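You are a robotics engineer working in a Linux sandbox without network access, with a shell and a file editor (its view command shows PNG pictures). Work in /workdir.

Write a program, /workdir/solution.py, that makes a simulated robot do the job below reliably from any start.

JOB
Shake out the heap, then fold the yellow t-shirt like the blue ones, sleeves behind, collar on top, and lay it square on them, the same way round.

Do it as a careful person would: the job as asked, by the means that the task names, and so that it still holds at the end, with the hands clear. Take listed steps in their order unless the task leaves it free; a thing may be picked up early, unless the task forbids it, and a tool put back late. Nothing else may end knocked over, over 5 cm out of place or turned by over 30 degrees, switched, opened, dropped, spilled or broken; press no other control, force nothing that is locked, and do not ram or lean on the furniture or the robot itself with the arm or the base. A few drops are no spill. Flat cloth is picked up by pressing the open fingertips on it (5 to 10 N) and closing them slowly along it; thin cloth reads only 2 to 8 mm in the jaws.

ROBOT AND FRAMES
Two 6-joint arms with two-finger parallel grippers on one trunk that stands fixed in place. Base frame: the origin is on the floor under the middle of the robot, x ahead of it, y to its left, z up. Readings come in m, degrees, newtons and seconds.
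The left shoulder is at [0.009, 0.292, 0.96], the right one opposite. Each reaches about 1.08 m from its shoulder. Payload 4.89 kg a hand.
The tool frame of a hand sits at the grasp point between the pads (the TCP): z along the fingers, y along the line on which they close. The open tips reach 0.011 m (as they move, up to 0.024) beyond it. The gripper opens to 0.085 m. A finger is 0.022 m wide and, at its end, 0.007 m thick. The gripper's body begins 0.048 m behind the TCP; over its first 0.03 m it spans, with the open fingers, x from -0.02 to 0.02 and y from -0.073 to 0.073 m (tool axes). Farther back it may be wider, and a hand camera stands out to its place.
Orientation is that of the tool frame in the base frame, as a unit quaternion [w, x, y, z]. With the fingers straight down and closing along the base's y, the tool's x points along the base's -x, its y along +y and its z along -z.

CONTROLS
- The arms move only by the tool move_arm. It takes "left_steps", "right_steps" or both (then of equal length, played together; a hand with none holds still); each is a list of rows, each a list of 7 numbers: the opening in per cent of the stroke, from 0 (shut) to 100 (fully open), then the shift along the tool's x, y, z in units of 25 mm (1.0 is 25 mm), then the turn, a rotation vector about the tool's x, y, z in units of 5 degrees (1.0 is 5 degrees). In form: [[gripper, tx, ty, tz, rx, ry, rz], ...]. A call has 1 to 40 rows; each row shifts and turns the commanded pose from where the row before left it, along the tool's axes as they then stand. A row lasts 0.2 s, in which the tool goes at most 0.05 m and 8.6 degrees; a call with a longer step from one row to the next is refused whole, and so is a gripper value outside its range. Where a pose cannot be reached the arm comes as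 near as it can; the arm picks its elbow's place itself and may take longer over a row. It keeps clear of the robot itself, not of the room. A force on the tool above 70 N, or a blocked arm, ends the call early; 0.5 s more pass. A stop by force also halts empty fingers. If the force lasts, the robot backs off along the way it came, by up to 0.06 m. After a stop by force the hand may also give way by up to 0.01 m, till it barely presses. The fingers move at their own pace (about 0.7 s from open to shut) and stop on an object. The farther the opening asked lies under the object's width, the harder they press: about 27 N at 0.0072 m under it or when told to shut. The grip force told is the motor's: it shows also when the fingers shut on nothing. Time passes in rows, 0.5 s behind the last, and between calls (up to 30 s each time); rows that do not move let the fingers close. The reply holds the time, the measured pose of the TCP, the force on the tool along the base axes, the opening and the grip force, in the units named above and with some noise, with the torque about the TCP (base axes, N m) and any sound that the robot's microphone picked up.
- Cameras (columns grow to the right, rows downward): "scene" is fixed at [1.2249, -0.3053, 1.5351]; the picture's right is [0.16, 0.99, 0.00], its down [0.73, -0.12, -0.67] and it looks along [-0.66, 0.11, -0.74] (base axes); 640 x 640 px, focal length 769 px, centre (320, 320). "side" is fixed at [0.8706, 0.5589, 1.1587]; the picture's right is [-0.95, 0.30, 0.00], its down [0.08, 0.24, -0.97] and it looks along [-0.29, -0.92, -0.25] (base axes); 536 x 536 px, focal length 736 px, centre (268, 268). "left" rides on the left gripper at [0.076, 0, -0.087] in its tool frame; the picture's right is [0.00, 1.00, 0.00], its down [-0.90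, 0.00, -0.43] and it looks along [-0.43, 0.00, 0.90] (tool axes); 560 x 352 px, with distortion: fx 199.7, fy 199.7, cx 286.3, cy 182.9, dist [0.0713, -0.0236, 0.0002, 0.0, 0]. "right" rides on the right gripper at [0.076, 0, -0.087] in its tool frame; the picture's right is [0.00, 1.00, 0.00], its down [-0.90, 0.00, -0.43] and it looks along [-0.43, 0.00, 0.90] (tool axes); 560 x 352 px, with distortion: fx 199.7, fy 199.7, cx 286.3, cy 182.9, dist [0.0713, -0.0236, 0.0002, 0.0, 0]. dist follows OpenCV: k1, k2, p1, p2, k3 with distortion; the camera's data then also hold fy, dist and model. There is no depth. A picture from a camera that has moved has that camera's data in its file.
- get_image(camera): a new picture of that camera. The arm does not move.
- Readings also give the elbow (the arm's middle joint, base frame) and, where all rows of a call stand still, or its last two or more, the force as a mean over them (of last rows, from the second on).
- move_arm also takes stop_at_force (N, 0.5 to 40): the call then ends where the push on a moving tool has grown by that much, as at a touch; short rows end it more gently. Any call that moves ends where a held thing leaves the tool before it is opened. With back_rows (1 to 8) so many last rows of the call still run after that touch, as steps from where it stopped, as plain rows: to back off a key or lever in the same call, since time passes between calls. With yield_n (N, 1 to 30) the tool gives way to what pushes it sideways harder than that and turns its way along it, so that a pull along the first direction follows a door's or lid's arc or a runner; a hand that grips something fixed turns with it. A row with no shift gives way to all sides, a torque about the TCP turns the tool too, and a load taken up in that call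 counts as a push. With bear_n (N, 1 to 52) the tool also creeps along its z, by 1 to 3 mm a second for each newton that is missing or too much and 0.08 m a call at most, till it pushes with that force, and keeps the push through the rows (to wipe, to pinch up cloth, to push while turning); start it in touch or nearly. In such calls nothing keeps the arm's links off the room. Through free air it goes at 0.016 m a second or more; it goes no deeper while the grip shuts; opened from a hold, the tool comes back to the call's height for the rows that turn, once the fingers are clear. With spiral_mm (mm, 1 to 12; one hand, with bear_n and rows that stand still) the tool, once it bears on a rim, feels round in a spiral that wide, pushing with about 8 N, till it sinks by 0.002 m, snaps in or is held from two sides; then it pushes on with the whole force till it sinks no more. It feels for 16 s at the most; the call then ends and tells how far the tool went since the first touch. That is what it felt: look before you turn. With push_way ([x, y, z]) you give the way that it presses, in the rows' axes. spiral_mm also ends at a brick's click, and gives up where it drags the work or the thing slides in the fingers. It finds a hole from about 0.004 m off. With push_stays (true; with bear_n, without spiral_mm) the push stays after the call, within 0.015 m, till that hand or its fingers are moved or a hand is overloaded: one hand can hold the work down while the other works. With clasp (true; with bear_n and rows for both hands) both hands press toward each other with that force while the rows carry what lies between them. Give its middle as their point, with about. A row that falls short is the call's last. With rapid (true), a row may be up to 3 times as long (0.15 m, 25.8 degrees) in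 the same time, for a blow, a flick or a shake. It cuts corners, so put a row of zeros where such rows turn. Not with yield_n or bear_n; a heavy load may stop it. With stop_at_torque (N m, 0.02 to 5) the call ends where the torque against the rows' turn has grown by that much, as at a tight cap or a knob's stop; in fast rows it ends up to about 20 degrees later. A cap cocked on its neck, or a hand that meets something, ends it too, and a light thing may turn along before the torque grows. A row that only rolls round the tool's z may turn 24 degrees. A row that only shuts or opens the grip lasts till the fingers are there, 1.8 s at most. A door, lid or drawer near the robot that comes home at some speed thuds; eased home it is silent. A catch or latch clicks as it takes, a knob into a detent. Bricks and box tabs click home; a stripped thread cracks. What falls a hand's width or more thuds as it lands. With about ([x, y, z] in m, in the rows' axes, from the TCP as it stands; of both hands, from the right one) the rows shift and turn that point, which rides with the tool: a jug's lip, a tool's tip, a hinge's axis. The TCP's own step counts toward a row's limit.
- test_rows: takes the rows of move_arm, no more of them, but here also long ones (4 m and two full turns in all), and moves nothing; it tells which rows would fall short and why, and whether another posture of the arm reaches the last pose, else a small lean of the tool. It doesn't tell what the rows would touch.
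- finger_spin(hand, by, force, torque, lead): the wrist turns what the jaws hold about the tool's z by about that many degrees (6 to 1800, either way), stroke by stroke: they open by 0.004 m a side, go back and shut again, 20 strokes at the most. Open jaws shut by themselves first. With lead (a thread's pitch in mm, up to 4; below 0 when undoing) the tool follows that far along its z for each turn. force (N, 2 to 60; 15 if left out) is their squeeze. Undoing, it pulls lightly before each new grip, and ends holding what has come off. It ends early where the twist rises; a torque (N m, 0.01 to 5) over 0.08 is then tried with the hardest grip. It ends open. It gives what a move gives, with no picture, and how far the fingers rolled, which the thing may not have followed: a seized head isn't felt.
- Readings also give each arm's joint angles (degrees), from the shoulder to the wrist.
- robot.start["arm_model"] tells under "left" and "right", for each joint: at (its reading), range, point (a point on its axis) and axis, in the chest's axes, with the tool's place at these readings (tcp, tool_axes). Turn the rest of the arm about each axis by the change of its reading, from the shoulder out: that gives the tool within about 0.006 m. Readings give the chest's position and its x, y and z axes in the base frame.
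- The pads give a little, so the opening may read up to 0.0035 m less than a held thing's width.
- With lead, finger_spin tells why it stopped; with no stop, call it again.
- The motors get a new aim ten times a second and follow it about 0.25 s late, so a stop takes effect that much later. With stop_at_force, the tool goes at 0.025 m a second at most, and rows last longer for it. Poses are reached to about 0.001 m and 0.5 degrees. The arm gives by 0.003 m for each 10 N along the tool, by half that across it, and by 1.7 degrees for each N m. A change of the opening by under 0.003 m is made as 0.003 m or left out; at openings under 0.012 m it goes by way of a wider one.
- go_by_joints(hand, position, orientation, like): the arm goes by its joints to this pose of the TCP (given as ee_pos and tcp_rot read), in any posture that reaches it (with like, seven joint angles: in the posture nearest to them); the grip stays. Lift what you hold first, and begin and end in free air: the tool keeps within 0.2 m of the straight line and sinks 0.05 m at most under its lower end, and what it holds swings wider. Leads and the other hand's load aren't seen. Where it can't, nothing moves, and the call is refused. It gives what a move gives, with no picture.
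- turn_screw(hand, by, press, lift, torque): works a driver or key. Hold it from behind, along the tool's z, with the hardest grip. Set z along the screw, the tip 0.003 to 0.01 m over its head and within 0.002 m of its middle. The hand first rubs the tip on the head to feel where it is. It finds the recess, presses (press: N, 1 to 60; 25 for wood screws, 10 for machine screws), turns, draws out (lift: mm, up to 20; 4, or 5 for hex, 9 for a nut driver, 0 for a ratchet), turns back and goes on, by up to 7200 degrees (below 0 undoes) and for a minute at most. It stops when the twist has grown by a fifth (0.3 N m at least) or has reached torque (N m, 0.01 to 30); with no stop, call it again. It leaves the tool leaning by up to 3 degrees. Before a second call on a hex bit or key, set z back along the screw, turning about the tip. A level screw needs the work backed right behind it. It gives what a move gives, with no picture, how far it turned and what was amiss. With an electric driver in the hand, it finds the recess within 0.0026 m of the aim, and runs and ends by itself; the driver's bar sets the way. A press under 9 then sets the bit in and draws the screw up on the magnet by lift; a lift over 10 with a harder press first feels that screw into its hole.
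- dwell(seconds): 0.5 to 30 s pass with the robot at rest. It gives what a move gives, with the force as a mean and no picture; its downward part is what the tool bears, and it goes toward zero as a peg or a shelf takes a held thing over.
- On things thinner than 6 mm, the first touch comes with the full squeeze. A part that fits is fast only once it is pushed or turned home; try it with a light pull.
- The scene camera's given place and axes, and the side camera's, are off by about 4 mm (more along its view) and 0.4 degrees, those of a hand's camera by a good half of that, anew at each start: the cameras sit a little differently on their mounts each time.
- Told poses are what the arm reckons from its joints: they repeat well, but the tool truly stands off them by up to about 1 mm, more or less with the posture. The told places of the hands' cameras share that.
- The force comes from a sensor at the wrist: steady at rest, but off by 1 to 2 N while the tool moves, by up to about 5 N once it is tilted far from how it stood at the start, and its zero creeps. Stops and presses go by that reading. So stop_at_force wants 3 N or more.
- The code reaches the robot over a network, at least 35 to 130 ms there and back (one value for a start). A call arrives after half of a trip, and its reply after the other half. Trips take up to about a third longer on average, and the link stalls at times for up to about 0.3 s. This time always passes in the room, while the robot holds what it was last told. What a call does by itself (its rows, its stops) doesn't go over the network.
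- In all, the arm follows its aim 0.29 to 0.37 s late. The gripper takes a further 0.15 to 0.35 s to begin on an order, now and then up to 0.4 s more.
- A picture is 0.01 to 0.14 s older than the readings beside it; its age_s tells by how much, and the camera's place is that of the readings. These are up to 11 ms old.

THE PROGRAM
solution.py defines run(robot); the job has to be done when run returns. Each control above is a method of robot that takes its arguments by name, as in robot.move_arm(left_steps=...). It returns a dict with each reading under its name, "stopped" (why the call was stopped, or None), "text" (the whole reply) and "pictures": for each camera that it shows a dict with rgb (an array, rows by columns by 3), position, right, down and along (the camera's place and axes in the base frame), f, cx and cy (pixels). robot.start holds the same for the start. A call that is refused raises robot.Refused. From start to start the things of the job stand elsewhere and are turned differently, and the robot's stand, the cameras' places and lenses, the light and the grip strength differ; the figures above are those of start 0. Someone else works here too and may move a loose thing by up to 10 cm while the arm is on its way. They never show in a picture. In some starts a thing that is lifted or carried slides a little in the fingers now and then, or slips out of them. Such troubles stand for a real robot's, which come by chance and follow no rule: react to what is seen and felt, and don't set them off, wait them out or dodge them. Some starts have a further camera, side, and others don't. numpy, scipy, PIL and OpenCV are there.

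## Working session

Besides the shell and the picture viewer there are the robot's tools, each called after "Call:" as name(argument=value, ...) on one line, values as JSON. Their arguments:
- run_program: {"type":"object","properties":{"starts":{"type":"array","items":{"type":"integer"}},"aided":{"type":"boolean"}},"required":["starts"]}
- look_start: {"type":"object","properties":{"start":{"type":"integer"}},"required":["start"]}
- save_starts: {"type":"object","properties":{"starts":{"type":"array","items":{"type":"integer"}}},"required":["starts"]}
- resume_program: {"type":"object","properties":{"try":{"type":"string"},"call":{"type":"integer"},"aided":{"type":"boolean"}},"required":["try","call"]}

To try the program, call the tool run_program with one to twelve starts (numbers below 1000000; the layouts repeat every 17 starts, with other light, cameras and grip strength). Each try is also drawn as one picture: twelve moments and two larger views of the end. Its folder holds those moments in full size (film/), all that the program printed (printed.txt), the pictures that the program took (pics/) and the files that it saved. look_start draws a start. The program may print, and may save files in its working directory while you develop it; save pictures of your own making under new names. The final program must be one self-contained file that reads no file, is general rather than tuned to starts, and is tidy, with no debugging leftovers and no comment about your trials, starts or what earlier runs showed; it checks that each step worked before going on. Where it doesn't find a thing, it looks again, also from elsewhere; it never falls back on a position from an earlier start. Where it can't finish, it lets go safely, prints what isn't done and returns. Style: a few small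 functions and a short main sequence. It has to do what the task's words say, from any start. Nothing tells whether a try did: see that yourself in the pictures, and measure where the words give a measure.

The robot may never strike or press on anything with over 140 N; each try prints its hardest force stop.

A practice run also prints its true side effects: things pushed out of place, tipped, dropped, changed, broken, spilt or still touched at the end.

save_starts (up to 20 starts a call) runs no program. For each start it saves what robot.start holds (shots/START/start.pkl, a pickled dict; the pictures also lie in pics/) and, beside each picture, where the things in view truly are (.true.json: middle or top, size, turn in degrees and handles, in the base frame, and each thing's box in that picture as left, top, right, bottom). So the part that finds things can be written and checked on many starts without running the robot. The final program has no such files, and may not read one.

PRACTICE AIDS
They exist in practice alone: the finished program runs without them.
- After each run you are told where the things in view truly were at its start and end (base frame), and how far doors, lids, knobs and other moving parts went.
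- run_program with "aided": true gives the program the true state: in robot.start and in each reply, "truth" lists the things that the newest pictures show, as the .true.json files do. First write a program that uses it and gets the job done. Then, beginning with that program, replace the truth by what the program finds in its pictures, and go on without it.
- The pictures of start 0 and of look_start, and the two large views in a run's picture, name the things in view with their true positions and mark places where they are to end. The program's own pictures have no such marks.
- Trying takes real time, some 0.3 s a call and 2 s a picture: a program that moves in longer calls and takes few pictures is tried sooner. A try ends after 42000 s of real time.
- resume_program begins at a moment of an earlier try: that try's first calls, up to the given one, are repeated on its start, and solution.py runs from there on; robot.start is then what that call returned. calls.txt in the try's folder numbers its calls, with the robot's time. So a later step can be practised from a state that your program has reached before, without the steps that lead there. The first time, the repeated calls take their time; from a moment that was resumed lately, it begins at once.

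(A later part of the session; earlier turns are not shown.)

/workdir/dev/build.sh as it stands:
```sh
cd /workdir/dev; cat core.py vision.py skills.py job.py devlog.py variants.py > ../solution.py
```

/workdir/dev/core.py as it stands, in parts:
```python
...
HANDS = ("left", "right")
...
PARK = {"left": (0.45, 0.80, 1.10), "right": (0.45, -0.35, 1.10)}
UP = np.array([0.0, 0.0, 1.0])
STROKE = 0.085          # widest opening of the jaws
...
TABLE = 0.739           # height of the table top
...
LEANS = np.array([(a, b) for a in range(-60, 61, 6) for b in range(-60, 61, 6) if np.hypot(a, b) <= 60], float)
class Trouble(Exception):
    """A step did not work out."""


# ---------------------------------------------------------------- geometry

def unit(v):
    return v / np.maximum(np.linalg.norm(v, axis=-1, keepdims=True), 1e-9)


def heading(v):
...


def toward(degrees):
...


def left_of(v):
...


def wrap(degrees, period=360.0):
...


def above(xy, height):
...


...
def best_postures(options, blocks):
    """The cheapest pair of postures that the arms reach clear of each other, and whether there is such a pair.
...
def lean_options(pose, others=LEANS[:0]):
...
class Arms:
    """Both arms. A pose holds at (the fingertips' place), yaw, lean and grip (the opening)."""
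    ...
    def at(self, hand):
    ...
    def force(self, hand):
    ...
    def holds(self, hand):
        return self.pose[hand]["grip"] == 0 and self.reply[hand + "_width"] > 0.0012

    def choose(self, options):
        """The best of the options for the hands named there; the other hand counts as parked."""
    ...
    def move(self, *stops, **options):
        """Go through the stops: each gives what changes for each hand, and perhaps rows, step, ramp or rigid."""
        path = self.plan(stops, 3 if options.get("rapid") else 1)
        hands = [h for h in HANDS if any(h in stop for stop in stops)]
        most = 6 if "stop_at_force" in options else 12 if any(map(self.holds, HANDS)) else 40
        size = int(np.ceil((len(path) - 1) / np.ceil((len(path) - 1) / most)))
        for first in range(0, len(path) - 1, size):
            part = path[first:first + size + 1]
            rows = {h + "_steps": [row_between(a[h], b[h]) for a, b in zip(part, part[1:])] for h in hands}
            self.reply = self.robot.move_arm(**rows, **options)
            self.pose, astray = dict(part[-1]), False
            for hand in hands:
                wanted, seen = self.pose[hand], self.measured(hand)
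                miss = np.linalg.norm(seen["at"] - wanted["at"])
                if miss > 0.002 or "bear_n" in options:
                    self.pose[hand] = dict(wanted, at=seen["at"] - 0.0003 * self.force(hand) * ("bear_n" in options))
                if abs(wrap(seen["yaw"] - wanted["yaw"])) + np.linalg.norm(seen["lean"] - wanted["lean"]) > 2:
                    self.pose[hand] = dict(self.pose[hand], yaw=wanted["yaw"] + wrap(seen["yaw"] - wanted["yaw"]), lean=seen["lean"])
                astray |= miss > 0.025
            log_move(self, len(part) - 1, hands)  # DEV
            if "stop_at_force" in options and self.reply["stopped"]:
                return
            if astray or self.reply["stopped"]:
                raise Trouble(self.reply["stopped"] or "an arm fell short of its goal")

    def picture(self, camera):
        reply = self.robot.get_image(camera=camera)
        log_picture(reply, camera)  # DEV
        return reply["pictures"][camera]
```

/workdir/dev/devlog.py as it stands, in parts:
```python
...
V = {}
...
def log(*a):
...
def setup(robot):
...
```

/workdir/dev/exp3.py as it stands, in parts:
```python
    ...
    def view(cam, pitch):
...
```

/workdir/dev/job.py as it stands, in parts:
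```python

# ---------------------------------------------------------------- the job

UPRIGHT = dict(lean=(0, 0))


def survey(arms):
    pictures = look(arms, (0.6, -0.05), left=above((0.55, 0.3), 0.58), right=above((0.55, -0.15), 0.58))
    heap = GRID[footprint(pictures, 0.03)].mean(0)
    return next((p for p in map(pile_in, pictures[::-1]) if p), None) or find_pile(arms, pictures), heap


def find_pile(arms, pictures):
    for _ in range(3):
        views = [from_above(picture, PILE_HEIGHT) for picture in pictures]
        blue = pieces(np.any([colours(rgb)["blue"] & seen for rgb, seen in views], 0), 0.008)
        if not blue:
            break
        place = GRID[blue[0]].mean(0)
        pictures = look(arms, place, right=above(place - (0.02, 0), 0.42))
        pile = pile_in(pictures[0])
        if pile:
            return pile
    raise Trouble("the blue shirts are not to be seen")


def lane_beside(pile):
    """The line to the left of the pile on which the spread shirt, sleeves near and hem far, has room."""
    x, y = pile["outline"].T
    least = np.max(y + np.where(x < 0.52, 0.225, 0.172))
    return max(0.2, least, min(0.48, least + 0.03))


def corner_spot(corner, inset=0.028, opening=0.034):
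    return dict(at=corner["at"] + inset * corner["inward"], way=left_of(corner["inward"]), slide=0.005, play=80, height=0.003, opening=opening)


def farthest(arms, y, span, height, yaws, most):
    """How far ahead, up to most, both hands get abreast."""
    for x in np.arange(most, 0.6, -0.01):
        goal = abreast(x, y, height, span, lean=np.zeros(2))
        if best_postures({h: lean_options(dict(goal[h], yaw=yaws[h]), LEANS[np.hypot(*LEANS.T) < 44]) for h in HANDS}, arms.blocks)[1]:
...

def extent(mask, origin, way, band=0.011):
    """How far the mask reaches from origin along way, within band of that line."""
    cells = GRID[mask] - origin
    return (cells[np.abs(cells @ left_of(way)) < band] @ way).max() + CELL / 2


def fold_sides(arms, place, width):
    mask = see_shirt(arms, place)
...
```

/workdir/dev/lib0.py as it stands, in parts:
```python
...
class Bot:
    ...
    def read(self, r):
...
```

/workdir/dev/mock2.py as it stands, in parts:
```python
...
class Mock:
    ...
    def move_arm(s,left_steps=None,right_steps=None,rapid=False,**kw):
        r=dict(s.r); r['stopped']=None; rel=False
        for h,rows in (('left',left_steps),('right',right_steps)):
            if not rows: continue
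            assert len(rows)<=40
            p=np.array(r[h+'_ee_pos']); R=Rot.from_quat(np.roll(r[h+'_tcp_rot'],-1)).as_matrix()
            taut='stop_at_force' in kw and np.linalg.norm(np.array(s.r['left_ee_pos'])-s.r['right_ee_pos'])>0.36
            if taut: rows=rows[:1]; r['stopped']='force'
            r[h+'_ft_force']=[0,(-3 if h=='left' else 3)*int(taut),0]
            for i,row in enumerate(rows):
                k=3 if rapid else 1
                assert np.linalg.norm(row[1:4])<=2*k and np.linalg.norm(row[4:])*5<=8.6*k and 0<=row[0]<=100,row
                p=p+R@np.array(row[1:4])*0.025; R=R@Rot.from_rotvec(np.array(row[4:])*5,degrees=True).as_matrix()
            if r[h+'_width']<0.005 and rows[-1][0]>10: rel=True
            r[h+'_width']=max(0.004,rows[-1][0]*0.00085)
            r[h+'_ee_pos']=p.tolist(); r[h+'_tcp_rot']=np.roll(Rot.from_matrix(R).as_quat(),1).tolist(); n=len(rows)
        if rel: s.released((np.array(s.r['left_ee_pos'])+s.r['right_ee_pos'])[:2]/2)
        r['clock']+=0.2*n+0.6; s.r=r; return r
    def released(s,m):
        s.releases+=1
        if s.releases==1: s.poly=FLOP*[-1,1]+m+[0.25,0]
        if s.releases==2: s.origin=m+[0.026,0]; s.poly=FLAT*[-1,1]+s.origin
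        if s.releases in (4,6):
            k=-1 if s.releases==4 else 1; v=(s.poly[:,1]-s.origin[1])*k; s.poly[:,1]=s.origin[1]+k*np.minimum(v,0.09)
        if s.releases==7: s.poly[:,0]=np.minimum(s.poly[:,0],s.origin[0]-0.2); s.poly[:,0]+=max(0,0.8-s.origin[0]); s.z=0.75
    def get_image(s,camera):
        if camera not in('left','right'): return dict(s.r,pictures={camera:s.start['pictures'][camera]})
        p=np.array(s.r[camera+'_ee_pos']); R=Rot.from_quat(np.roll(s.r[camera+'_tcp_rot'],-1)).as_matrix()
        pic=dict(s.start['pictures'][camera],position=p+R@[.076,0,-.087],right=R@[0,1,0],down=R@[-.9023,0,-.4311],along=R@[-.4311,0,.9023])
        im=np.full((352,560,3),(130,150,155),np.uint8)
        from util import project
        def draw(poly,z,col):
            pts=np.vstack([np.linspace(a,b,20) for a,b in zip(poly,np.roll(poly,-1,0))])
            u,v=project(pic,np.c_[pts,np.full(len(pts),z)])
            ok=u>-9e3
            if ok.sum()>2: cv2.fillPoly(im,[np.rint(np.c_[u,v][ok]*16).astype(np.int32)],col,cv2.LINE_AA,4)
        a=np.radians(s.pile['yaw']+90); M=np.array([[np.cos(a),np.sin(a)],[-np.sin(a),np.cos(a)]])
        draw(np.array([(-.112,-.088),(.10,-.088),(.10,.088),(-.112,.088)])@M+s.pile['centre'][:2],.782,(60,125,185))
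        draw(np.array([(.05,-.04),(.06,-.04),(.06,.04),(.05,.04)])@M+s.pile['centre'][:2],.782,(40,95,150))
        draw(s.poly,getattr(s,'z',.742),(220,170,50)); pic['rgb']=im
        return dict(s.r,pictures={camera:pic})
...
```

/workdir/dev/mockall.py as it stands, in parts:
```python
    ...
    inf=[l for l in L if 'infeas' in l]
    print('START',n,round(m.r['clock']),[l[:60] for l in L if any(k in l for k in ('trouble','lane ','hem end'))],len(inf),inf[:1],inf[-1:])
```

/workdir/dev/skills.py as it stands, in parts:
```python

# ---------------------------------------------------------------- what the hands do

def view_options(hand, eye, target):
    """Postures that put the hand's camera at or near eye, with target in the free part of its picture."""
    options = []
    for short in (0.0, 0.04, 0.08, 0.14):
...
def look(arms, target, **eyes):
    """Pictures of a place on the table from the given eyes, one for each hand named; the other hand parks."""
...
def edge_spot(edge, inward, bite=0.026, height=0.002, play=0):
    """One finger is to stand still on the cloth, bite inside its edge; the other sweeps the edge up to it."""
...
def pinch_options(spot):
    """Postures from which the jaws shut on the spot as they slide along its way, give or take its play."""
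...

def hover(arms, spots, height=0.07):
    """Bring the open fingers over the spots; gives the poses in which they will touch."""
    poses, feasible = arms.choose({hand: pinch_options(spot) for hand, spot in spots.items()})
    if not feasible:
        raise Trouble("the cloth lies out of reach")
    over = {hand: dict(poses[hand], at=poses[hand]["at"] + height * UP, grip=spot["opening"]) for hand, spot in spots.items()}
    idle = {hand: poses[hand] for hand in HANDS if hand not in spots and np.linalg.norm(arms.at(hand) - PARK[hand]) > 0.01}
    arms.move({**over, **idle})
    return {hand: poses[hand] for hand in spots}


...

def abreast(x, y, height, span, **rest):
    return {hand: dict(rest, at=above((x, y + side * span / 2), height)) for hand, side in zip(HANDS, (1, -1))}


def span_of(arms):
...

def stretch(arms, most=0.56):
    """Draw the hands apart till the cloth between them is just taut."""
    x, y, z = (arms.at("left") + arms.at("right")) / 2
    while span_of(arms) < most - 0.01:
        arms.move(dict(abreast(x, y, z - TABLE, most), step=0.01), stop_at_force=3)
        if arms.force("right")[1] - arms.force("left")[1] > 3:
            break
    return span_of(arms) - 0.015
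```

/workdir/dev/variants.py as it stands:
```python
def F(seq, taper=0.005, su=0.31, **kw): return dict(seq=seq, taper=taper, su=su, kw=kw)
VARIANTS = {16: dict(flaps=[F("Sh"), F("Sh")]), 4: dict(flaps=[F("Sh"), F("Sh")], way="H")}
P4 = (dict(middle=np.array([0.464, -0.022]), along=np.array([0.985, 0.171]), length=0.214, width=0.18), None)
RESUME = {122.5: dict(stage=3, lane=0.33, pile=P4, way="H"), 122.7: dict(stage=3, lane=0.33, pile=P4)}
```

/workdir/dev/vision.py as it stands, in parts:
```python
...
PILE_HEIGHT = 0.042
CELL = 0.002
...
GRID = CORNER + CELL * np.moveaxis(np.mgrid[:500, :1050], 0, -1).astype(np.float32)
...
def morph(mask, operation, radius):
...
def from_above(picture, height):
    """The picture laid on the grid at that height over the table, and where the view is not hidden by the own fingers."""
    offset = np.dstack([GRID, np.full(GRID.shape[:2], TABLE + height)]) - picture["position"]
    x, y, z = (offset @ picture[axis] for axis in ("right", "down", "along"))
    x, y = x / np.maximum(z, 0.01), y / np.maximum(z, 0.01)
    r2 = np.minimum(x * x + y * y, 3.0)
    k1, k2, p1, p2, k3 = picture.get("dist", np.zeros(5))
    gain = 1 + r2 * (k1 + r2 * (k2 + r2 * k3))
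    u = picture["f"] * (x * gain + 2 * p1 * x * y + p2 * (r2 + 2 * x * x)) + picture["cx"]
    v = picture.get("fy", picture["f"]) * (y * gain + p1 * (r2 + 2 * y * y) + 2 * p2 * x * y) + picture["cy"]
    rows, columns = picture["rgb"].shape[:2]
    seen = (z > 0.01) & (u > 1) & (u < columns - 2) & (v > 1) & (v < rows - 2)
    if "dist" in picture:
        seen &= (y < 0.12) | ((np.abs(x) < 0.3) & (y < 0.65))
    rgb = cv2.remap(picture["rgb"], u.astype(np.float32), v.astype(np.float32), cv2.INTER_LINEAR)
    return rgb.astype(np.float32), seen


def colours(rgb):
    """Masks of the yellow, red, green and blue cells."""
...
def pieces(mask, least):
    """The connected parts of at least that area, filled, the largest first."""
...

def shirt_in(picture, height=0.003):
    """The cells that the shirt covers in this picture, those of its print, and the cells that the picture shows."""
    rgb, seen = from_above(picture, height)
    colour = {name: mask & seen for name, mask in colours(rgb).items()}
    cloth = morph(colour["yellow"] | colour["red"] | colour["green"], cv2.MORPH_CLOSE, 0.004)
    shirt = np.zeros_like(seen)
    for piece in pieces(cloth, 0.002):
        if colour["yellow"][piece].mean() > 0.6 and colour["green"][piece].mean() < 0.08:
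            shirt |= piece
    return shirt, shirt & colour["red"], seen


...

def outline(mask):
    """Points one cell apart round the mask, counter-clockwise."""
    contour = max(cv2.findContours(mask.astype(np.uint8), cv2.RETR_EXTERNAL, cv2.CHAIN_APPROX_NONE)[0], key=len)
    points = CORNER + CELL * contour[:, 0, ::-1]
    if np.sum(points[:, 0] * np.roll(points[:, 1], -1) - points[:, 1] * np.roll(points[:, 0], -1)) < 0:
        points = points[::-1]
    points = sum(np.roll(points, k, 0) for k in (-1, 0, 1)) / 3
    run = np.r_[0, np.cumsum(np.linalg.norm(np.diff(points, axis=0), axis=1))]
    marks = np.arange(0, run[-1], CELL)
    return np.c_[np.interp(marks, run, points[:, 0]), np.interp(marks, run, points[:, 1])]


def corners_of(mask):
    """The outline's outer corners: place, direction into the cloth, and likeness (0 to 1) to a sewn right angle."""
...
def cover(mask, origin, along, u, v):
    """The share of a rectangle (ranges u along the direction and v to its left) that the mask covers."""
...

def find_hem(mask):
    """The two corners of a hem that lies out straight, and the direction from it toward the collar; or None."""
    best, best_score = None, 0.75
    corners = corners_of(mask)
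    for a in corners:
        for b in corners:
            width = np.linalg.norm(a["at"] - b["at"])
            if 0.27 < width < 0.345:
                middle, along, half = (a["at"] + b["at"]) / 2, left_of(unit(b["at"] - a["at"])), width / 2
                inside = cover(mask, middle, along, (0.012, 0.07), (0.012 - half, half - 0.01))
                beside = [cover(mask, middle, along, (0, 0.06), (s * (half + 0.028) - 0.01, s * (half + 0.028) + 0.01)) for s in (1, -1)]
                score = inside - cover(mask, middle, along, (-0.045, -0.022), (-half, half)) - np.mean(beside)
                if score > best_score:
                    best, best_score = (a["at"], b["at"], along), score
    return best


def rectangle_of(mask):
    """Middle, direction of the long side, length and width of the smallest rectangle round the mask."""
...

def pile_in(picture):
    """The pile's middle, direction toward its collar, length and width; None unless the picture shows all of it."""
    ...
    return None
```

View /tmp/a.png

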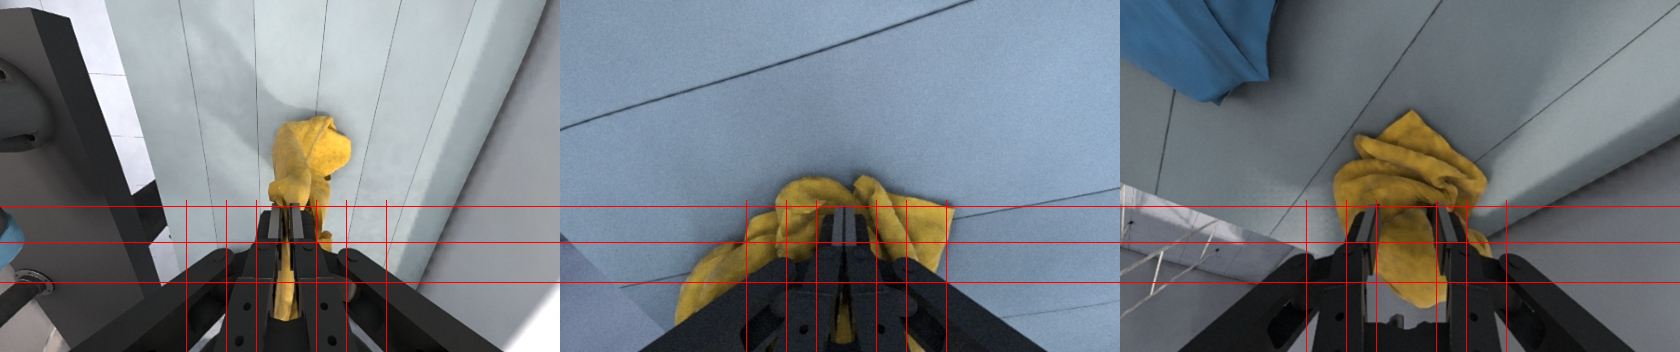

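```bash
cd /workdir/dev; cp job.py old_job3.py; cp skills.py old_skills3.py; python3 - <<'E'
s=open('core.py').read()
s=s.replace('''    """A step did not work out."""
''','''    """A step did not work out."""


class Missed(Trouble):
    """The fingers did not get the cloth; it is worth another look and another try."""
''')
s=s.replace('self.reply[hand + "_width"] > 0.0012','self.reply[hand + "_width"] > 0.0008')
s=s.replace('''        most = 6 if "stop_at_force" in options else 12 if any(map(self.holds, HANDS)) else 40
''','''        holding = [h for h in hands if self.holds(h) and path[-1][h]["grip"] == 0]
        most = 6 if "stop_at_force" in options else 12 if any(map(self.holds, HANDS)) else 40
''')
s=s.replace('''            if "stop_at_force" in options and self.reply["stopped"]:
''','''            if not all(map(self.holds, holding)):
                raise Trouble("the cloth slipped out of the fingers")
            if "stop_at_force" in options and self.reply["stopped"]:
''')
s=s.replace('''        return reply["pictures"][camera]
''','''        return dict(reply["pictures"][camera], opening=reply.get(camera + "_width"))
''')
open('core.py','w').write(s)

s=open('vision.py').read()
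s=s.replace('''    if "dist" in picture:
        seen &= (y < 0.12) | ((np.abs(x) < 0.3) & (y < 0.65))
''','''    if "dist" in picture:
        finger = picture.get("opening", STROKE) / 0.27
        seen &= (y < 0.11) | ((np.abs(x) < finger - 0.02) & (y < 0.65)) | ((np.abs(x) > finger + 0.24) & (y < 0.28))
''')
i=s.index("def shirt_in"); j=s.index("def outline")
s=s[:i]+'''def shirt_in(picture, height):
    """The cells that the shirt covers in this picture, those of its print, and the cells that the picture shows."""
    rgb, seen = from_above(picture, height)
    colour = {name: mask & seen for name, mask in colours(rgb).items()}
    cloth = morph(colour["yellow"] | colour["red"] | colour["green"], cv2.MORPH_CLOSE, 0.004)
    shirt = np.zeros_like(seen)
    for piece in pieces(cloth, 0.0005):
        if colour["yellow"][piece].mean() > 0.6 and colour["green"][piece].mean() < V.get("green", 0.16):
            shirt |= piece
    return shirt, shirt & colour["red"], seen


def footprint(pictures, height=0.003):
    """The shirt: the cells it covers in every picture that shows them (high parts, which shift from view to view, drop
    out), whether its print shows and whether it is all in view. None if there is no shirt."""
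    shirts, prints, seens = zip(*(shirt_in(picture, height) for picture in pictures))
    found = pieces(np.any(shirts, 0) & np.all([shirt | ~seen for shirt, seen in zip(shirts, seens)], 0), 0.008)
    if not found:
        return None
    return dict(mask=found[0], middle=GRID[found[0]].mean(0), printed=(np.any(prints, 0) & found[0]).sum() * CELL ** 2 > 0.0003,
                whole=np.any(seens, 0)[morph(found[0], cv2.MORPH_DILATE, 0.004)].all(), height=height)


def has_moved(shirt, picture, place):
    """Whether cloth that lay near place is gone from this picture, or a flat shirt has spread beyond its outline."""
    mask, _, seen = shirt_in(picture, shirt["height"])
    changed = morph(shirt["mask"], cv2.MORPH_ERODE, 0.014) & ~mask
    if not shirt.get("heaped"):
        changed |= mask & ~morph(shirt["mask"], cv2.MORPH_DILATE, 0.024)
    near = np.linalg.norm(GRID - place, axis=-1) < (0.1 if shirt.get("heaped") else 0.06)
    log("   changed", (changed & near & seen).sum() * CELL ** 2, "seen", (near & seen).sum() / near.sum())  # DEV
    return (changed & near & morph(seen, cv2.MORPH_ERODE, 0.004)).sum() * CELL ** 2 > V.get("moved", 0.0008)


'''+s[j:]
s=s.replace('''def find_hem(mask):''','''def extent(mask, origin, way, band=0.011):
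    """How far the mask reaches from origin along way, within band of that line."""
    cells = GRID[mask] - origin
    return np.max(cells[np.abs(cells @ left_of(way)) < band] @ way, initial=0) + CELL / 2


def find_hem(mask):''')
i=s.index("def pile_in")
s=s[:i]+'''def box_of(mask, along):
    """Middle, length and width of the box round the mask that lies along this direction."""
    axes = np.c_[along, left_of(along)]
    low, high = np.percentile(GRID[mask] @ axes, [0.3, 99.7], axis=0)
    return dict(middle=axes @ (low + high) / 2, along=along, length=high[0] - low[0] + CELL, width=high[1] - low[1] + CELL)


def band_of(mask, way):
    """The box of a shirt with folded sides, which lies roughly along way; its side edges give the direction."""
    middle = GRID[mask].mean(0)
    marks = np.linspace(-0.32, 0.32, 9) * box_of(mask, way)["length"]
    centres = [extent(mask, middle + u * way, left_of(way)) - extent(mask, middle + u * way, -left_of(way)) for u in marks]
    return box_of(mask, unit(way + np.polyfit(marks, centres, 1)[0] / 2 * left_of(way)))


def pile_in(pictures):
    """The pile's middle, direction toward its collar, length and width; None unless the pictures show all of it."""
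    views = [from_above(picture, PILE_HEIGHT) for picture in pictures]
    blues = [colours(rgb)["blue"] & seen for rgb, seen in views]
    blue = np.any(blues, 0) & np.all([mask | ~seen for mask, (_, seen) in zip(blues, views)], 0)
    seen = np.any([seen for _, seen in views], 0)
    for piece in pieces(morph(blue, cv2.MORPH_OPEN, 0.004), 0.025):
        middle, along, length, width = rectangle_of(piece)
        if length < 0.3 and piece.sum() * CELL ** 2 > 0.8 * length * width and seen[morph(piece, cv2.MORPH_DILATE, 0.004)].all():
            lines = np.hypot(*np.gradient(cv2.GaussianBlur(views[0][0].mean(-1), (0, 0), 1.2)))
            ends = [cover(lines, middle, s * along, (length / 2 - 0.07, length / 2 - 0.03), (-0.05, 0.05)) for s in (1, -1)]
            return dict(middle=middle, along=along if ends[0] > ends[1] else -along, length=length, width=width, outline=outline(piece)[::5])
    return None
'''
open('vision.py','w').write(s)

s=open('skills.py').read()
i=s.index("def hover"); j=s.index("def abreast")
s=s[:i]+'''def hover(arms, spots, height):
    """Bring the open fingers over the spots; gives the poses in which they will touch."""
    poses, feasible = arms.choose({hand: pinch_options(spot) for hand, spot in spots.items()})
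    if not feasible:
        raise Trouble("the cloth lies out of reach")
    over = {hand: dict(poses[hand], at=poses[hand]["at"] + height * UP, grip=spot["opening"]) for hand, spot in spots.items()}
    idle = {hand: poses[hand] for hand in HANDS if hand not in spots and np.linalg.norm(arms.at(hand) - PARK[hand]) > 0.01}
    arms.move({**over, **idle})
    return {hand: poses[hand] for hand in spots}


def pinch(arms, shirt, spots):
    """See that the shirt still lies as it lay, press the open fingertips on the spots and shut them slowly along it."""
    poses = hover(arms, spots, 0.14 if shirt.get("heaped") else 0.08)
    if any([has_moved(shirt, arms.picture(hand), spot["at"]) for hand, spot in spots.items()]):
        raise Missed("the shirt has been moved")
    arms.move({h: dict(p, at=p["at"] + 0.018 * UP) for h, p in poses.items()},
              dict({h: dict(at=p["at"] + 0.001 * UP) for h, p in poses.items()}, rows=2, rigid=True))
    lines = {h: toward(pose["yaw"] + 90) for h, pose in poses.items()}
    slides = {h: np.append(np.copysign(spots[h]["slide"], line @ spots[h]["way"]) * line, 0) for h, line in lines.items()}
    arms.move(dict({h: {} for h in poses}, rows=2, rigid=True),
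              dict({h: dict(at=arms.at(h) + slides[h], grip=0.0) for h in poses}, rows=4, ramp=True, rigid=True), bear_n=V.get("press", 6))
    if not all(arms.holds(hand) for hand in poses):
        release(arms, list(poses), opening=0.04)
        raise Missed("the fingers shut on nothing")


def release(arms, hands, way=(0, 0), wipe=0.025, opening=0.018):
    """Open the fingers, stroke on along way so that the rear one lays the edge flat, and rise."""
    way = np.append(way, 0)
    arms.move(dict({h: dict(at=arms.at(h) + opening / 2 * way, grip=opening) for h in hands}, rows=3),
              dict({h: dict(at=arms.at(h) + (opening / 2 + wipe) * way) for h in hands}, rows=2),
              dict({h: dict(at=arms.at(h) + (opening / 2 + wipe) * way + 0.06 * UP) for h in hands}, rows=2))


def turn_over(arms, shirt, edges, targets, way, height, bite=0.026):
    """Take the cloth by these points of its edge (one for each hand) and turn it over along way, onto the targets."""
    pinch(arms, shirt, {hand: edge_spot(edge, way, bite) for hand, edge in edges.items()})
    stops = [dict(step=0.035) for _ in range(6)]
    for hand, target in targets.items():
        travel = above(target - (bite + 0.004) * way, height) - arms.at(hand)
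        for stop, t in zip(stops, np.arange(1, 7) / 6):
            arc = travel * (1 - np.cos(np.pi * t)) / 2 + 0.4 * np.linalg.norm(travel) * np.sin(np.pi * t) * UP
            stop[hand] = dict(at=arms.at(hand) + arc, lean=(1 - t) * arms.pose[hand]["lean"])
    arms.move(*stops)
    release(arms, list(edges), way)


def shifted(arms, shift, rise, **rest):
    """A stop for both hands, upright, this far from where they are."""
    return dict({h: dict(at=arms.at(h) + np.append(shift, rise), **UPRIGHT) for h in HANDS}, **rest)


'''+s[j:]
i=s.index("def stretch")
s=s[:i]+'''def stretch(arms, most):
    """Draw the hands apart till the cloth between them is just taut, or to this span."""
    x, y, z = (arms.at("left") + arms.at("right")) / 2
    while span_of(arms) < most - 0.01:
        arms.move(dict(abreast(x, y, z - TABLE, most), step=0.01), stop_at_force=3)
        if arms.reply["stopped"] and arms.force("right")[1] - arms.force("left")[1] > 4:
            return span_of(arms) - 0.015
    return most


def farthest(arms, y, span, height, yaws, most):
    """How far ahead, up to most, both hands get abreast."""
    for x in np.arange(most, 0.5, -0.01):
        goal = abreast(x, y, height, span, lean=np.zeros(2))
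        if best_postures({h: lean_options(dict(goal[h], yaw=yaws[h]), LEANS[np.hypot(*LEANS.T) < 44]) for h in HANDS}, arms.blocks)[1]:
            break
    return x


def retried(step, *arguments):
    """Do a step that begins with a look; after a miss, do it again."""
    for tries_left in (2, 1, 0):
        try:
            return step(*arguments)
        except Missed as missed:
            log("missed", missed)  # DEV
            if not tries_left:
                raise
'''
s=s.replace('''# ---------------------------------------------------------------- what the hands do
''','''# ---------------------------------------------------------------- what the hands do

UPRIGHT = dict(lean=(0, 0))

''')
open('skills.py','w').write(s)

open('job.py','w').write('''

# ---------------------------------------------------------------- the job

AHEAD = np.array([1.0, 0.0])
CUFF_SPAN = 0.39        # a little less than the shirt measures between the held cuffs


def survey(arms):
    """The pile, and where the shirt lies. Tells the arms of the pile and of the wall behind the table."""
    pictures = look(arms, (0.6, -0.05), left=above((0.55, 0.3), 0.58), right=above((0.55, -0.15), 0.58))
    shirt = footprint(pictures, 0.02) or footprint(look(arms, (0.55, 0.6), left=above((0.55, 0.6), 0.58)), 0.02)
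    if not shirt:
        raise Trouble("the yellow shirt is not to be seen")
    pile = find_pile(arms, pictures)
    wall = max(0.87, GRID[shirt["mask"]][:, 0].max() + 0.015)
    arms.blocks = [(pile["middle"], pile["along"], np.array([pile["length"], pile["width"]]) / 2, TABLE + PILE_HEIGHT),
                   (np.array([wall + 0.5, 0]), AHEAD, np.array([0.5, 2]), TABLE + 0.18)]
    log("pile", pile["middle"], pile["along"], pile["length"], pile["width"], "shirt", shirt["middle"], "wall", wall)  # DEV
    return pile, shirt["middle"]


def find_pile(arms, pictures):
    """Look at the blue shirts from straight above."""
    for height in (0.42, 0.5, 0.58):
        views = [from_above(picture, PILE_HEIGHT) for picture in pictures]
        blue = pieces(np.any([colours(rgb)["blue"] & seen for rgb, seen in views], 0), 0.008)
        place = GRID[blue[0]].mean(0) if blue else np.array([0.55, 0.0])
        pictures = look(arms, place, right=above(place - (0.02, 0), height))
        pile = pile_in(pictures)
        if pile:
            return pile
    raise Trouble("the blue shirts are not to be seen")


def see_shirt(arms, place, eye=0.56, height=0.003):
    """The whole shirt, seen from above."""
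    hand = "left" if place[1] > -0.05 else "right"
    for eye in (eye, 0.56, 0.62):
        shirt = footprint(look(arms, place, **{hand: above(place - (0.08 * eye, 0), eye)}), height)
        if shirt and shirt["whole"]:
            return shirt
        place = shirt["middle"] - (0.03, 0) if shirt else place
    raise Trouble("the yellow shirt is not to be seen")


def lane_beside(pile):
    """The line to the left of the pile on which the spread shirt, sleeves near and hem far, has room."""
    x, y = pile["outline"].T
    least = np.max(y + np.where(x < 0.52, 0.225, 0.172))
    return max(0.2, least, min(0.48, least + 0.03))


def corner_spot(corner):
    return dict(at=corner["at"] + 0.028 * corner["inward"], way=left_of(corner["inward"]), slide=0.005, play=80, height=0.003, opening=0.034)


def lay_down(arms, lane, span):
    """Trail what hangs from the hands onto the table, toward the robot, and let go."""
    arms.move(abreast(0.67, lane, 0.31, span, **UPRIGHT), abreast(0.365, lane, 0.025, span, **UPRIGHT))
    release(arms, HANDS, opening=0.045)


def shake_out(arms, place, lane):
    """Lift the heap by the two corners that lie farthest apart, spread it, shake it and lay it down."""
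    shirt = footprint(look(arms, place, left=above(place + (-0.08, 0.13), 0.33), right=above(place + (-0.03, -0.15), 0.33)))
    corners = corners_of(shirt["mask"]) if shirt else []
    pairs = [(a, b) for a in corners for b in corners if a["at"][1] > b["at"][1]]
    if not pairs:
        raise Trouble("no corners of the shirt are to be seen")
    pair = max(pairs, key=lambda p: np.linalg.norm(p[0]["at"] - p[1]["at"]) + 0.02 * (p[0]["likeness"] + p[1]["likeness"]))
    log("corners", pair)  # DEV
    pinch(arms, dict(shirt, heaped=True), {hand: corner_spot(corner) for hand, corner in zip(HANDS, pair)})
    hang = abreast(0.6, lane, 0.44, min(CUFF_SPAN, span_of(arms) + 0.1), **UPRIGHT)
    for hand, corner, other in zip(HANDS, pair, (-90, 90)):
        hang[hand]["yaw"] = np.clip(arms.pose[hand]["yaw"] + wrap(other - heading(corner["inward"])), -90, 110)
    arms.move({h: dict(at=arms.at(h) + (-0.04, 0, 0.28)) for h in HANDS}, hang)
    span = stretch(arms, CUFF_SPAN)
    high, low = (dict(abreast(0.6, lane, height, span), rigid=True) for height in (0.44, 0.33))
    arms.move(low, low, high, high, low, low, high, high, rapid=True)
    lay_down(arms, lane, span)


def lay_out(arms, shirt, hem, lane):
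    """Lift the shirt by the corners of its hem till it hangs free, and trail it out flat, away from the robot."""
    ends = sorted(hem[:2], key=lambda corner: -corner[1])
    pinch(arms, shirt, {hand: dict(edge_spot(end + 0.015 * unit(other - end), hem[2], play=50), yaw=-90)
                        for hand, end, other in zip(HANDS, ends, ends[::-1])})
    span = span_of(arms)
    yaws = {h: arms.pose[h]["yaw"] + wrap(90 - heading(ends[0] - ends[1])) for h in HANDS}
    limit = farthest(arms, lane, span, 0.009, yaws, 0.79)
    end = min(0.755, limit - 0.005)
    log("hem end", end)  # DEV
    hang = abreast(end - V.get("hang_back", 0.44), lane, 0.47, span, **UPRIGHT)
    for hand in HANDS:
        hang[hand]["yaw"] = yaws[hand]
    arms.move(abreast(arms.at("left")[0] - 0.08, lane, 0.25, span, **UPRIGHT), hang)
    arms.move(dict(abreast(end - V.get("hang_back", 0.44), lane, 0.42, span, **UPRIGHT), rows=2), abreast(end - 0.06, lane, 0.035, span, **UPRIGHT))
    arms.move(dict(abreast(end, lane, 0.009, span, **UPRIGHT), step=0.03))
    release(arms, HANDS, AHEAD, wipe=min(0.02, limit - end - 0.004))


def flat_shape(shirt):
    """The hem's middle, the direction toward the collar and half the body's width, if the shirt lies flat on its face."""
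    hem = find_hem(shirt["mask"])
    if not hem or shirt["printed"]:
        return None
    middle, along = (hem[0] + hem[1]) / 2, hem[2]
    sides = [[extent(shirt["mask"], middle + u * along, side * left_of(along)) for side in (1, -1)] for u in (0.1, 0.18, 0.31)]
    half, middle = np.mean(sides[:2]), middle + left_of(along) * np.mean([left - right for left, right in sides[:2]]) / 2
    log("flat", sides, extent(shirt["mask"], middle, along, 0.08), cover(shirt["mask"], middle, along, (0.015, 0.36), (-0.135, 0.135)))  # DEV
    if along @ AHEAD < -0.9 and min(sides[2]) > half + 0.01 and extent(shirt["mask"], middle, along, 0.08) > 0.4 \\
            and cover(shirt["mask"], middle, along, (0.015, 0.36), (-0.135, 0.135)) > 0.98:
        return dict(hem=middle, along=along, half=half, place=middle + 0.22 * along)
    return None


def spread(arms):
    """Shake the heap out till the shirt lies flat on its face beside the pile; gives its shape and the pile."""
    pile, place = survey(arms)
    lane = lane_beside(pile)
    log("lane", lane)  # DEV
    for _ in range(6):
        shirt = see_shirt(arms, place)
        flat, hem = flat_shape(shirt), find_hem(shirt["mask"])
        if flat:
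            return flat, pile
        try:
            if hem:
                lay_out(arms, shirt, hem, lane)
            else:
                shake_out(arms, shirt["middle"], lane)
            place = np.array([0.54 if hem else 0.48, lane])
        except Missed as missed:
            log("missed", missed)  # DEV
            place = shirt["middle"]
    raise Trouble("the shirt would not lie flat")


def fold_sleeve(arms, flat, out, line):
    shirt = see_shirt(arms, flat["place"])
    root = flat["hem"] + V.get("su", 0.3) * flat["along"]
    reach = extent(shirt["mask"], root, out)
    log("sleeve", reach)  # DEV
    turn_over(arms, shirt, dict(left=root + reach * out), dict(left=root + (2 * line - reach) * out), -out, 0.02)


def fold_corner(arms, flat, out, line):
    shirt, along = see_shirt(arms, flat["place"]), flat["along"]
    cells = GRID[shirt["mask"]] - flat["hem"]
    root = flat["hem"] + (max(0.0, cells[np.argmax(cells @ (out - along))] @ along) + 0.02) * along
    target = flat["hem"] + 0.015 * along + (2 * line - flat["half"]) * out
    turn_over(arms, shirt, dict(left=root + extent(shirt["mask"], root, out) * out), dict(left=target), -out, 0.013)


def fold_sides(arms, flat, width):
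    """Turn each sleeve onto the back, and after it the hem's corner on its side."""
    for out in (left_of(flat["along"]), -left_of(flat["along"])):
        retried(fold_sleeve, arms, flat, out, width / 2)
        retried(fold_corner, arms, flat, out, width / 2 - V.get("taper", 0.008))


def end_spots(shirt, band, way, bite, aside, height):
    """Spots for the two hands on the end of the band from which way leads into it."""
    lines = [band["middle"] + side * aside * left_of(band["along"]) for side in (1, -1)]
    reach = [extent(shirt["mask"], line, -way) for line in lines]
    return {hand: dict(edge_spot(line - max(reach) * way, way, bite + np.ptp(reach), height), yaw=yaw) for hand, line, yaw in zip(HANDS, lines, (-90, 90))}


def fold_top(arms, flat):
    """Lay the collar half onto the hem half, drawing the hem within reach on the way; gives the place of the packet."""
    shirt = see_shirt(arms, flat["place"])
    band = band_of(shirt["mask"], -flat["along"])
    log("band", band, [[round(extent(shirt["mask"], flat["hem"] + u * flat["along"], s * left_of(flat["along"])), 3) for u in (0.02, 0.1, 0.2, 0.3, 0.38)] for s in (1, -1)])  # DEV
    way, bite = band["along"], 0.032
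    if V.get("way") == "A":  # DEV
        edges = {h: band["middle"] + s * 0.062 * left_of(way) for h, s in zip(HANDS, (1, -1))}  # DEV
        edges = {h: e + way * extent(shirt["mask"], e, way) for h, e in edges.items()}  # DEV
        turn_over(arms, shirt, edges, {h: e - band["length"] * way for h, e in edges.items()}, -way, 0.022, 0.03)  # DEV
        return band["middle"] - 0.105 * way, -1  # DEV
    pinch(arms, shirt, end_spots(shirt, band, way, bite, V.get("top_grab", 0.07), 0.003))
    start = (arms.at("left") + arms.at("right"))[:2] / 2
    limit = farthest(arms, start[1], span_of(arms), 0.014, {h: arms.pose[h]["yaw"] for h in HANDS}, V.get("top_most", 0.72))
    back = limit - 0.01 - 0.28 - start[0]
    log("top limit", limit, back)  # DEV
    arms.move(shifted(arms, min(0, back) * way, 0.08, step=0.03), shifted(arms, back * way, 0.15, step=0.03), shifted(arms, (back + 0.07) * way, 0.15, step=0.03))
    lying = footprint([arms.picture(hand) for hand in HANDS])
    ahead = extent(lying["mask"], start + (back + 0.07) * way, way, 0.05) if lying else 0
    log("hem ahead", ahead)  # DEV
    if not 0.15 < ahead < 0.3:
        raise Trouble("the hem is not where it should be")
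    last = ahead - bite - V.get("top_less", 0.005)
    arms.move(shifted(arms, (last - 0.035) * way, -0.095, step=0.03), shifted(arms, last * way, V.get("top_last", 0.011) - 0.15, step=0.03))
    place = (arms.at("left") + arms.at("right"))[:2] / 2 - 0.07 * way
    release(arms, HANDS, way, wipe=0.02, opening=0.022)
    return place, 1


def stack(arms, place, facing, pile):
    """Lift the packet by its fold and trail it onto the pile, from the pile's collar to its fold."""
    shirt = see_shirt(arms, place, 0.45, 0.012)
    band = band_of(shirt["mask"], AHEAD)
    log("packet", band)  # DEV
    way, length = facing * band["along"], band["length"]
    spots = end_spots(shirt, band, way, V.get("bite", 0.034), V.get("grab", 0.064), 0.006)
    pinch(arms, shirt, {hand: dict(spot, tilt=6 * way) for hand, spot in spots.items()})
    held = {h: dict(aside=(arms.at(h)[:2] - band["middle"]) @ left_of(band["along"]), yaw=arms.pose[h]["yaw"] - heading(band["along"])) for h in HANDS}

    def over_pile(ahead, height, **rest):
        return dict({h: dict(at=above(pile["middle"] + ahead * pile["along"] + grip["aside"] * left_of(pile["along"]), PILE_HEIGHT + height),
                             yaw=grip["yaw"] + heading(pile["along"]), **UPRIGHT) for h, grip in held.items()}, **rest)

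    hang, end = length - 0.02, V.get("end_in", 0.028) - length / 2
    arms.move(shifted(arms, 0.08 * way, 0.14), shifted(arms, 0.1 * way, hang + 0.08), over_pile(length / 2 + 0.05, hang + 0.035))
    now = pile_in([arms.picture(hand) for hand in HANDS])
    log("pile now", now and (now["middle"] - pile["middle"], heading(now["along"]) - heading(pile["along"]), now["length"], now["width"]))  # DEV
    arms.move(over_pile(length / 2 + 0.05, hang - 0.015, step=0.03), over_pile(length / 2 - 0.04, hang - 0.025, step=0.03),
              over_pile(end + 0.03, 0.05, step=0.03), over_pile(end, V.get("last", 0.018), step=0.02))
    release(arms, HANDS, -pile["along"], wipe=V.get("last_wipe", 0.015), opening=0.03)


def misfit(arms, pile):
    """How far the shirt's edges lie from those of the pile."""
    place = pile["middle"]
    shirt = footprint(look(arms, place, right=above(place - (0.03, 0), 0.42)), PILE_HEIGHT + 0.016)
    box = box_of(shirt["mask"], pile["along"])
    print("off", (box["middle"] - pile["middle"]) @ np.c_[pile["along"], left_of(pile["along"])], "size", box["length"], box["width"],
          "fill", shirt["mask"].sum() * CELL ** 2 / box["length"] / box["width"])
    arms.picture("scene")


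def run(robot):
    setup(robot)  # DEV
    arms = Arms(robot)
    try:
        flat, pile = spread(arms)
        fold_sides(arms, flat, pile["width"] + V.get("wider", 0))
        place, facing = retried(fold_top, arms, flat)
        pile = find_pile(arms, [arms.picture("left")])
        retried(stack, arms, place, facing, pile)
        misfit(arms, pile)
    except Trouble as trouble:
        print("trouble", trouble)
        arms.picture("left"); arms.picture("scene")
''')
open('variants.py','w').write('''VARIANTS = {}
RESUME = {}
''')
s=open('mock2.py').read()
s=s.replace("        if s.releases==7: s.poly[:,0]=np.minimum(s.poly[:,0],s.origin[0]-0.2); s.poly[:,0]+=max(0,0.8-s.origin[0]); s.z=0.75\n",
"""        if s.releases==7:
            x=s.poly[:,0].max() if s.mod['V'].get('way')!='A' else s.poly[:,0].max()-0.21
            s.poly=np.array([(x,.09),(x-.22,.09),(x-.22,-.09),(x,-.09)])+[0,s.origin[1]]; s.z=0.75
        if s.releases==8:
            a=np.radians(s.pile['yaw']+90); M=np.array([[np.cos(a),np.sin(a)],[-np.sin(a),np.cos(a)]])
            s.poly=np.array([(-.03,.09),(.19,.09),(.19,-.09),(-.03,-.09)])@M+m; s.z=0.797
""")
s=s.replace("        r['clock']+=0.2*n+0.6;","""        if s.releases==6 and r['left_width']<0.005 and r['left_ee_pos'][2]>0.9 and s.mod['V'].get('way')!='A' and not rel: s.poly[:,0]=np.minimum(s.poly[:,0],r['left_ee_pos'][0]+0.21)
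        r['clock']+=0.2*n+0.6;""")
s=s.replace("        draw(s.poly,getattr(s,'z',.742),(220,170,50))","        if not (s.releases==7 and s.r['left_width']<0.005): draw(s.poly,getattr(s,'z',.742),(220,170,50))\n        pass")
open('mock2.py','w').write(s)
s=open('mockall.py').read()
s=s.replace("('trouble','lane ','hem end')","('trouble','lane ','hem end','top limit','missed','pile now')")
open('mockall.py','w').write(s)
E
sh build.sh; time (python3 mockall.py 0 1 2 3 4 5 6 7 8 & python3 mockall.py 9 10 11 12 13 14 15 16; wait) 2>&1 | cut -c1-420
```

```text
START 9 154 ['lane 0.43699947122061344', 'hem end 0.755', 'top limit 0.72 0.05299983004410924', 'pile now (array([-0.001,  0.   ]), np.float64(-0.15470504760'] 0 [] []
START 10 153 ['lane 0.2', 'hem end 0.755', 'top limit 0.72 0.0509999156280605', 'pile now (array([-0.001,  0.   ]), np.float64(-0.06867980957'] 0 [] []
START 11 150 ['lane 0.3350000000000001', 'hem end 0.755', 'top limit 0.72 0.05099988994224669', 'pile now (array([-0.001,  0.   ]), np.float64(-0.16937065124'] 0 [] []
START 12 156 ['lane 0.5589570533057558', 'hem end 0.715', 'top limit 0.5899999999999999 -0.03700013017357717', 'pile now (array([-0.001,  0.001]), np.float64(-0.05466842651'] 0 [] []
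START 13 150 ['lane 0.31700000000000006', 'hem end 0.755', 'top limit 0.72 0.05094231439750063', 'pile now (array([-0.002, -0.   ]), np.float64(0.0), 0.215999'] 0 [] []
START 14 152 ['lane 0.4262414077704707', 'hem end 0.755', 'top limit 0.72 0.05299906259885123', 'pile now (array([-0.001,  0.   ]), np.float64(0.093254089355'] 0 [] []
START 15 154 ['lane 0.2', 'hem end 0.755', 'top limit 0.72 0.05099991562806072', 'pile now (array([-0.001,  0.   ]), np.float64(-0.18141257762'] 3 ["   infeasible {'left': array([ 0.839, -0.127,  0.745]), 'right': array([ 0.869, -0.312,  0.743])}"] ["   infeasible {'left': array([ 0.839, -0.127,  0.745]), 'right': array([ 0.869, -0.312,  0.743])}"]
START 16 154 ['lane 0.5658921832300122', 'hem end 0.715', 'top limit 0.5799999999999998 -0.045162947011885723', 'pile now (array([-0.001, -0.001]), np.float64(-0.08578109741'] 6 ["   infeasible {'left': array([0.724, 0.708, 0.748]), 'right': array([0.724, 0.424, 0.748])}"] ["   infeasible {'left': array([0.725, 0.708, 0.748]), 'right': array([0.725, 0.424, 0.748])}"]
START 0 152 ['lane 0.2', 'hem end 0.755', 'top limit 0.72 0.05099991562806072', 'pile now (array([-0.   ,  0.001]), np.float64(-1.04470062255'] 0 [] []
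START 1 151 ['lane 0.495', 'hem end 0.755', 'top limit 0.7 0.03499946282256511', 'pile now (array([-0.001, -0.   ]), np.float64(-0.01269304752'] 0 [] []
START 2 151 ['lane 0.4267567935584293', 'hem end 0.755', 'top limit 0.72 0.05299848318028699', 'pile now (array([-0.001,  0.   ]), np.float64(-0.04486465454'] 0 [] []
START 3 153 ['lane 0.42618848677748156', 'hem end 0.755', 'top limit 0.72 0.05299997173790194', 'pile now (array([-0.001, -0.   ]), np.float64(-0.01623821258'] 0 [] []
START 4 151 ['lane 0.33100000000000007', 'hem end 0.755', 'top limit 0.72 0.05093909853622952', 'pile now (array([-0.001,  0.   ]), np.float64(-0.01556015014'] 0 [] []
START 5 153 ['lane 0.5034598555736546', 'hem end 0.755', 'top limit 0.7 0.03319154857664208', 'pile now (array([-0.001, -0.   ]), np.float64(-0.01194190979'] 0 [] []
START 6 151 ['lane 0.43100000000000005', 'hem end 0.755', 'top limit 0.72 0.05288045654393975', 'pile now (array([-0.001,  0.   ]), np.float64(-0.11573982238'] 0 [] []
START 7 155 ['lane 0.2', 'hem end 0.755', 'top limit 0.72 0.05099991562806039', 'pile now (array([-0.001,  0.   ]), np.float64(-0.08266448974'] 0 [] []
START 8 151 ['lane 0.4670000000000001', 'hem end 0.755', 'top limit 0.72 0.052761297925926876', 'pile now (array([-0.001, -0.001]), np.float64(0.159301757812'] 0 [] []
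real	0m51.710s
user	1m31.280s
sys	0m6.242s
```

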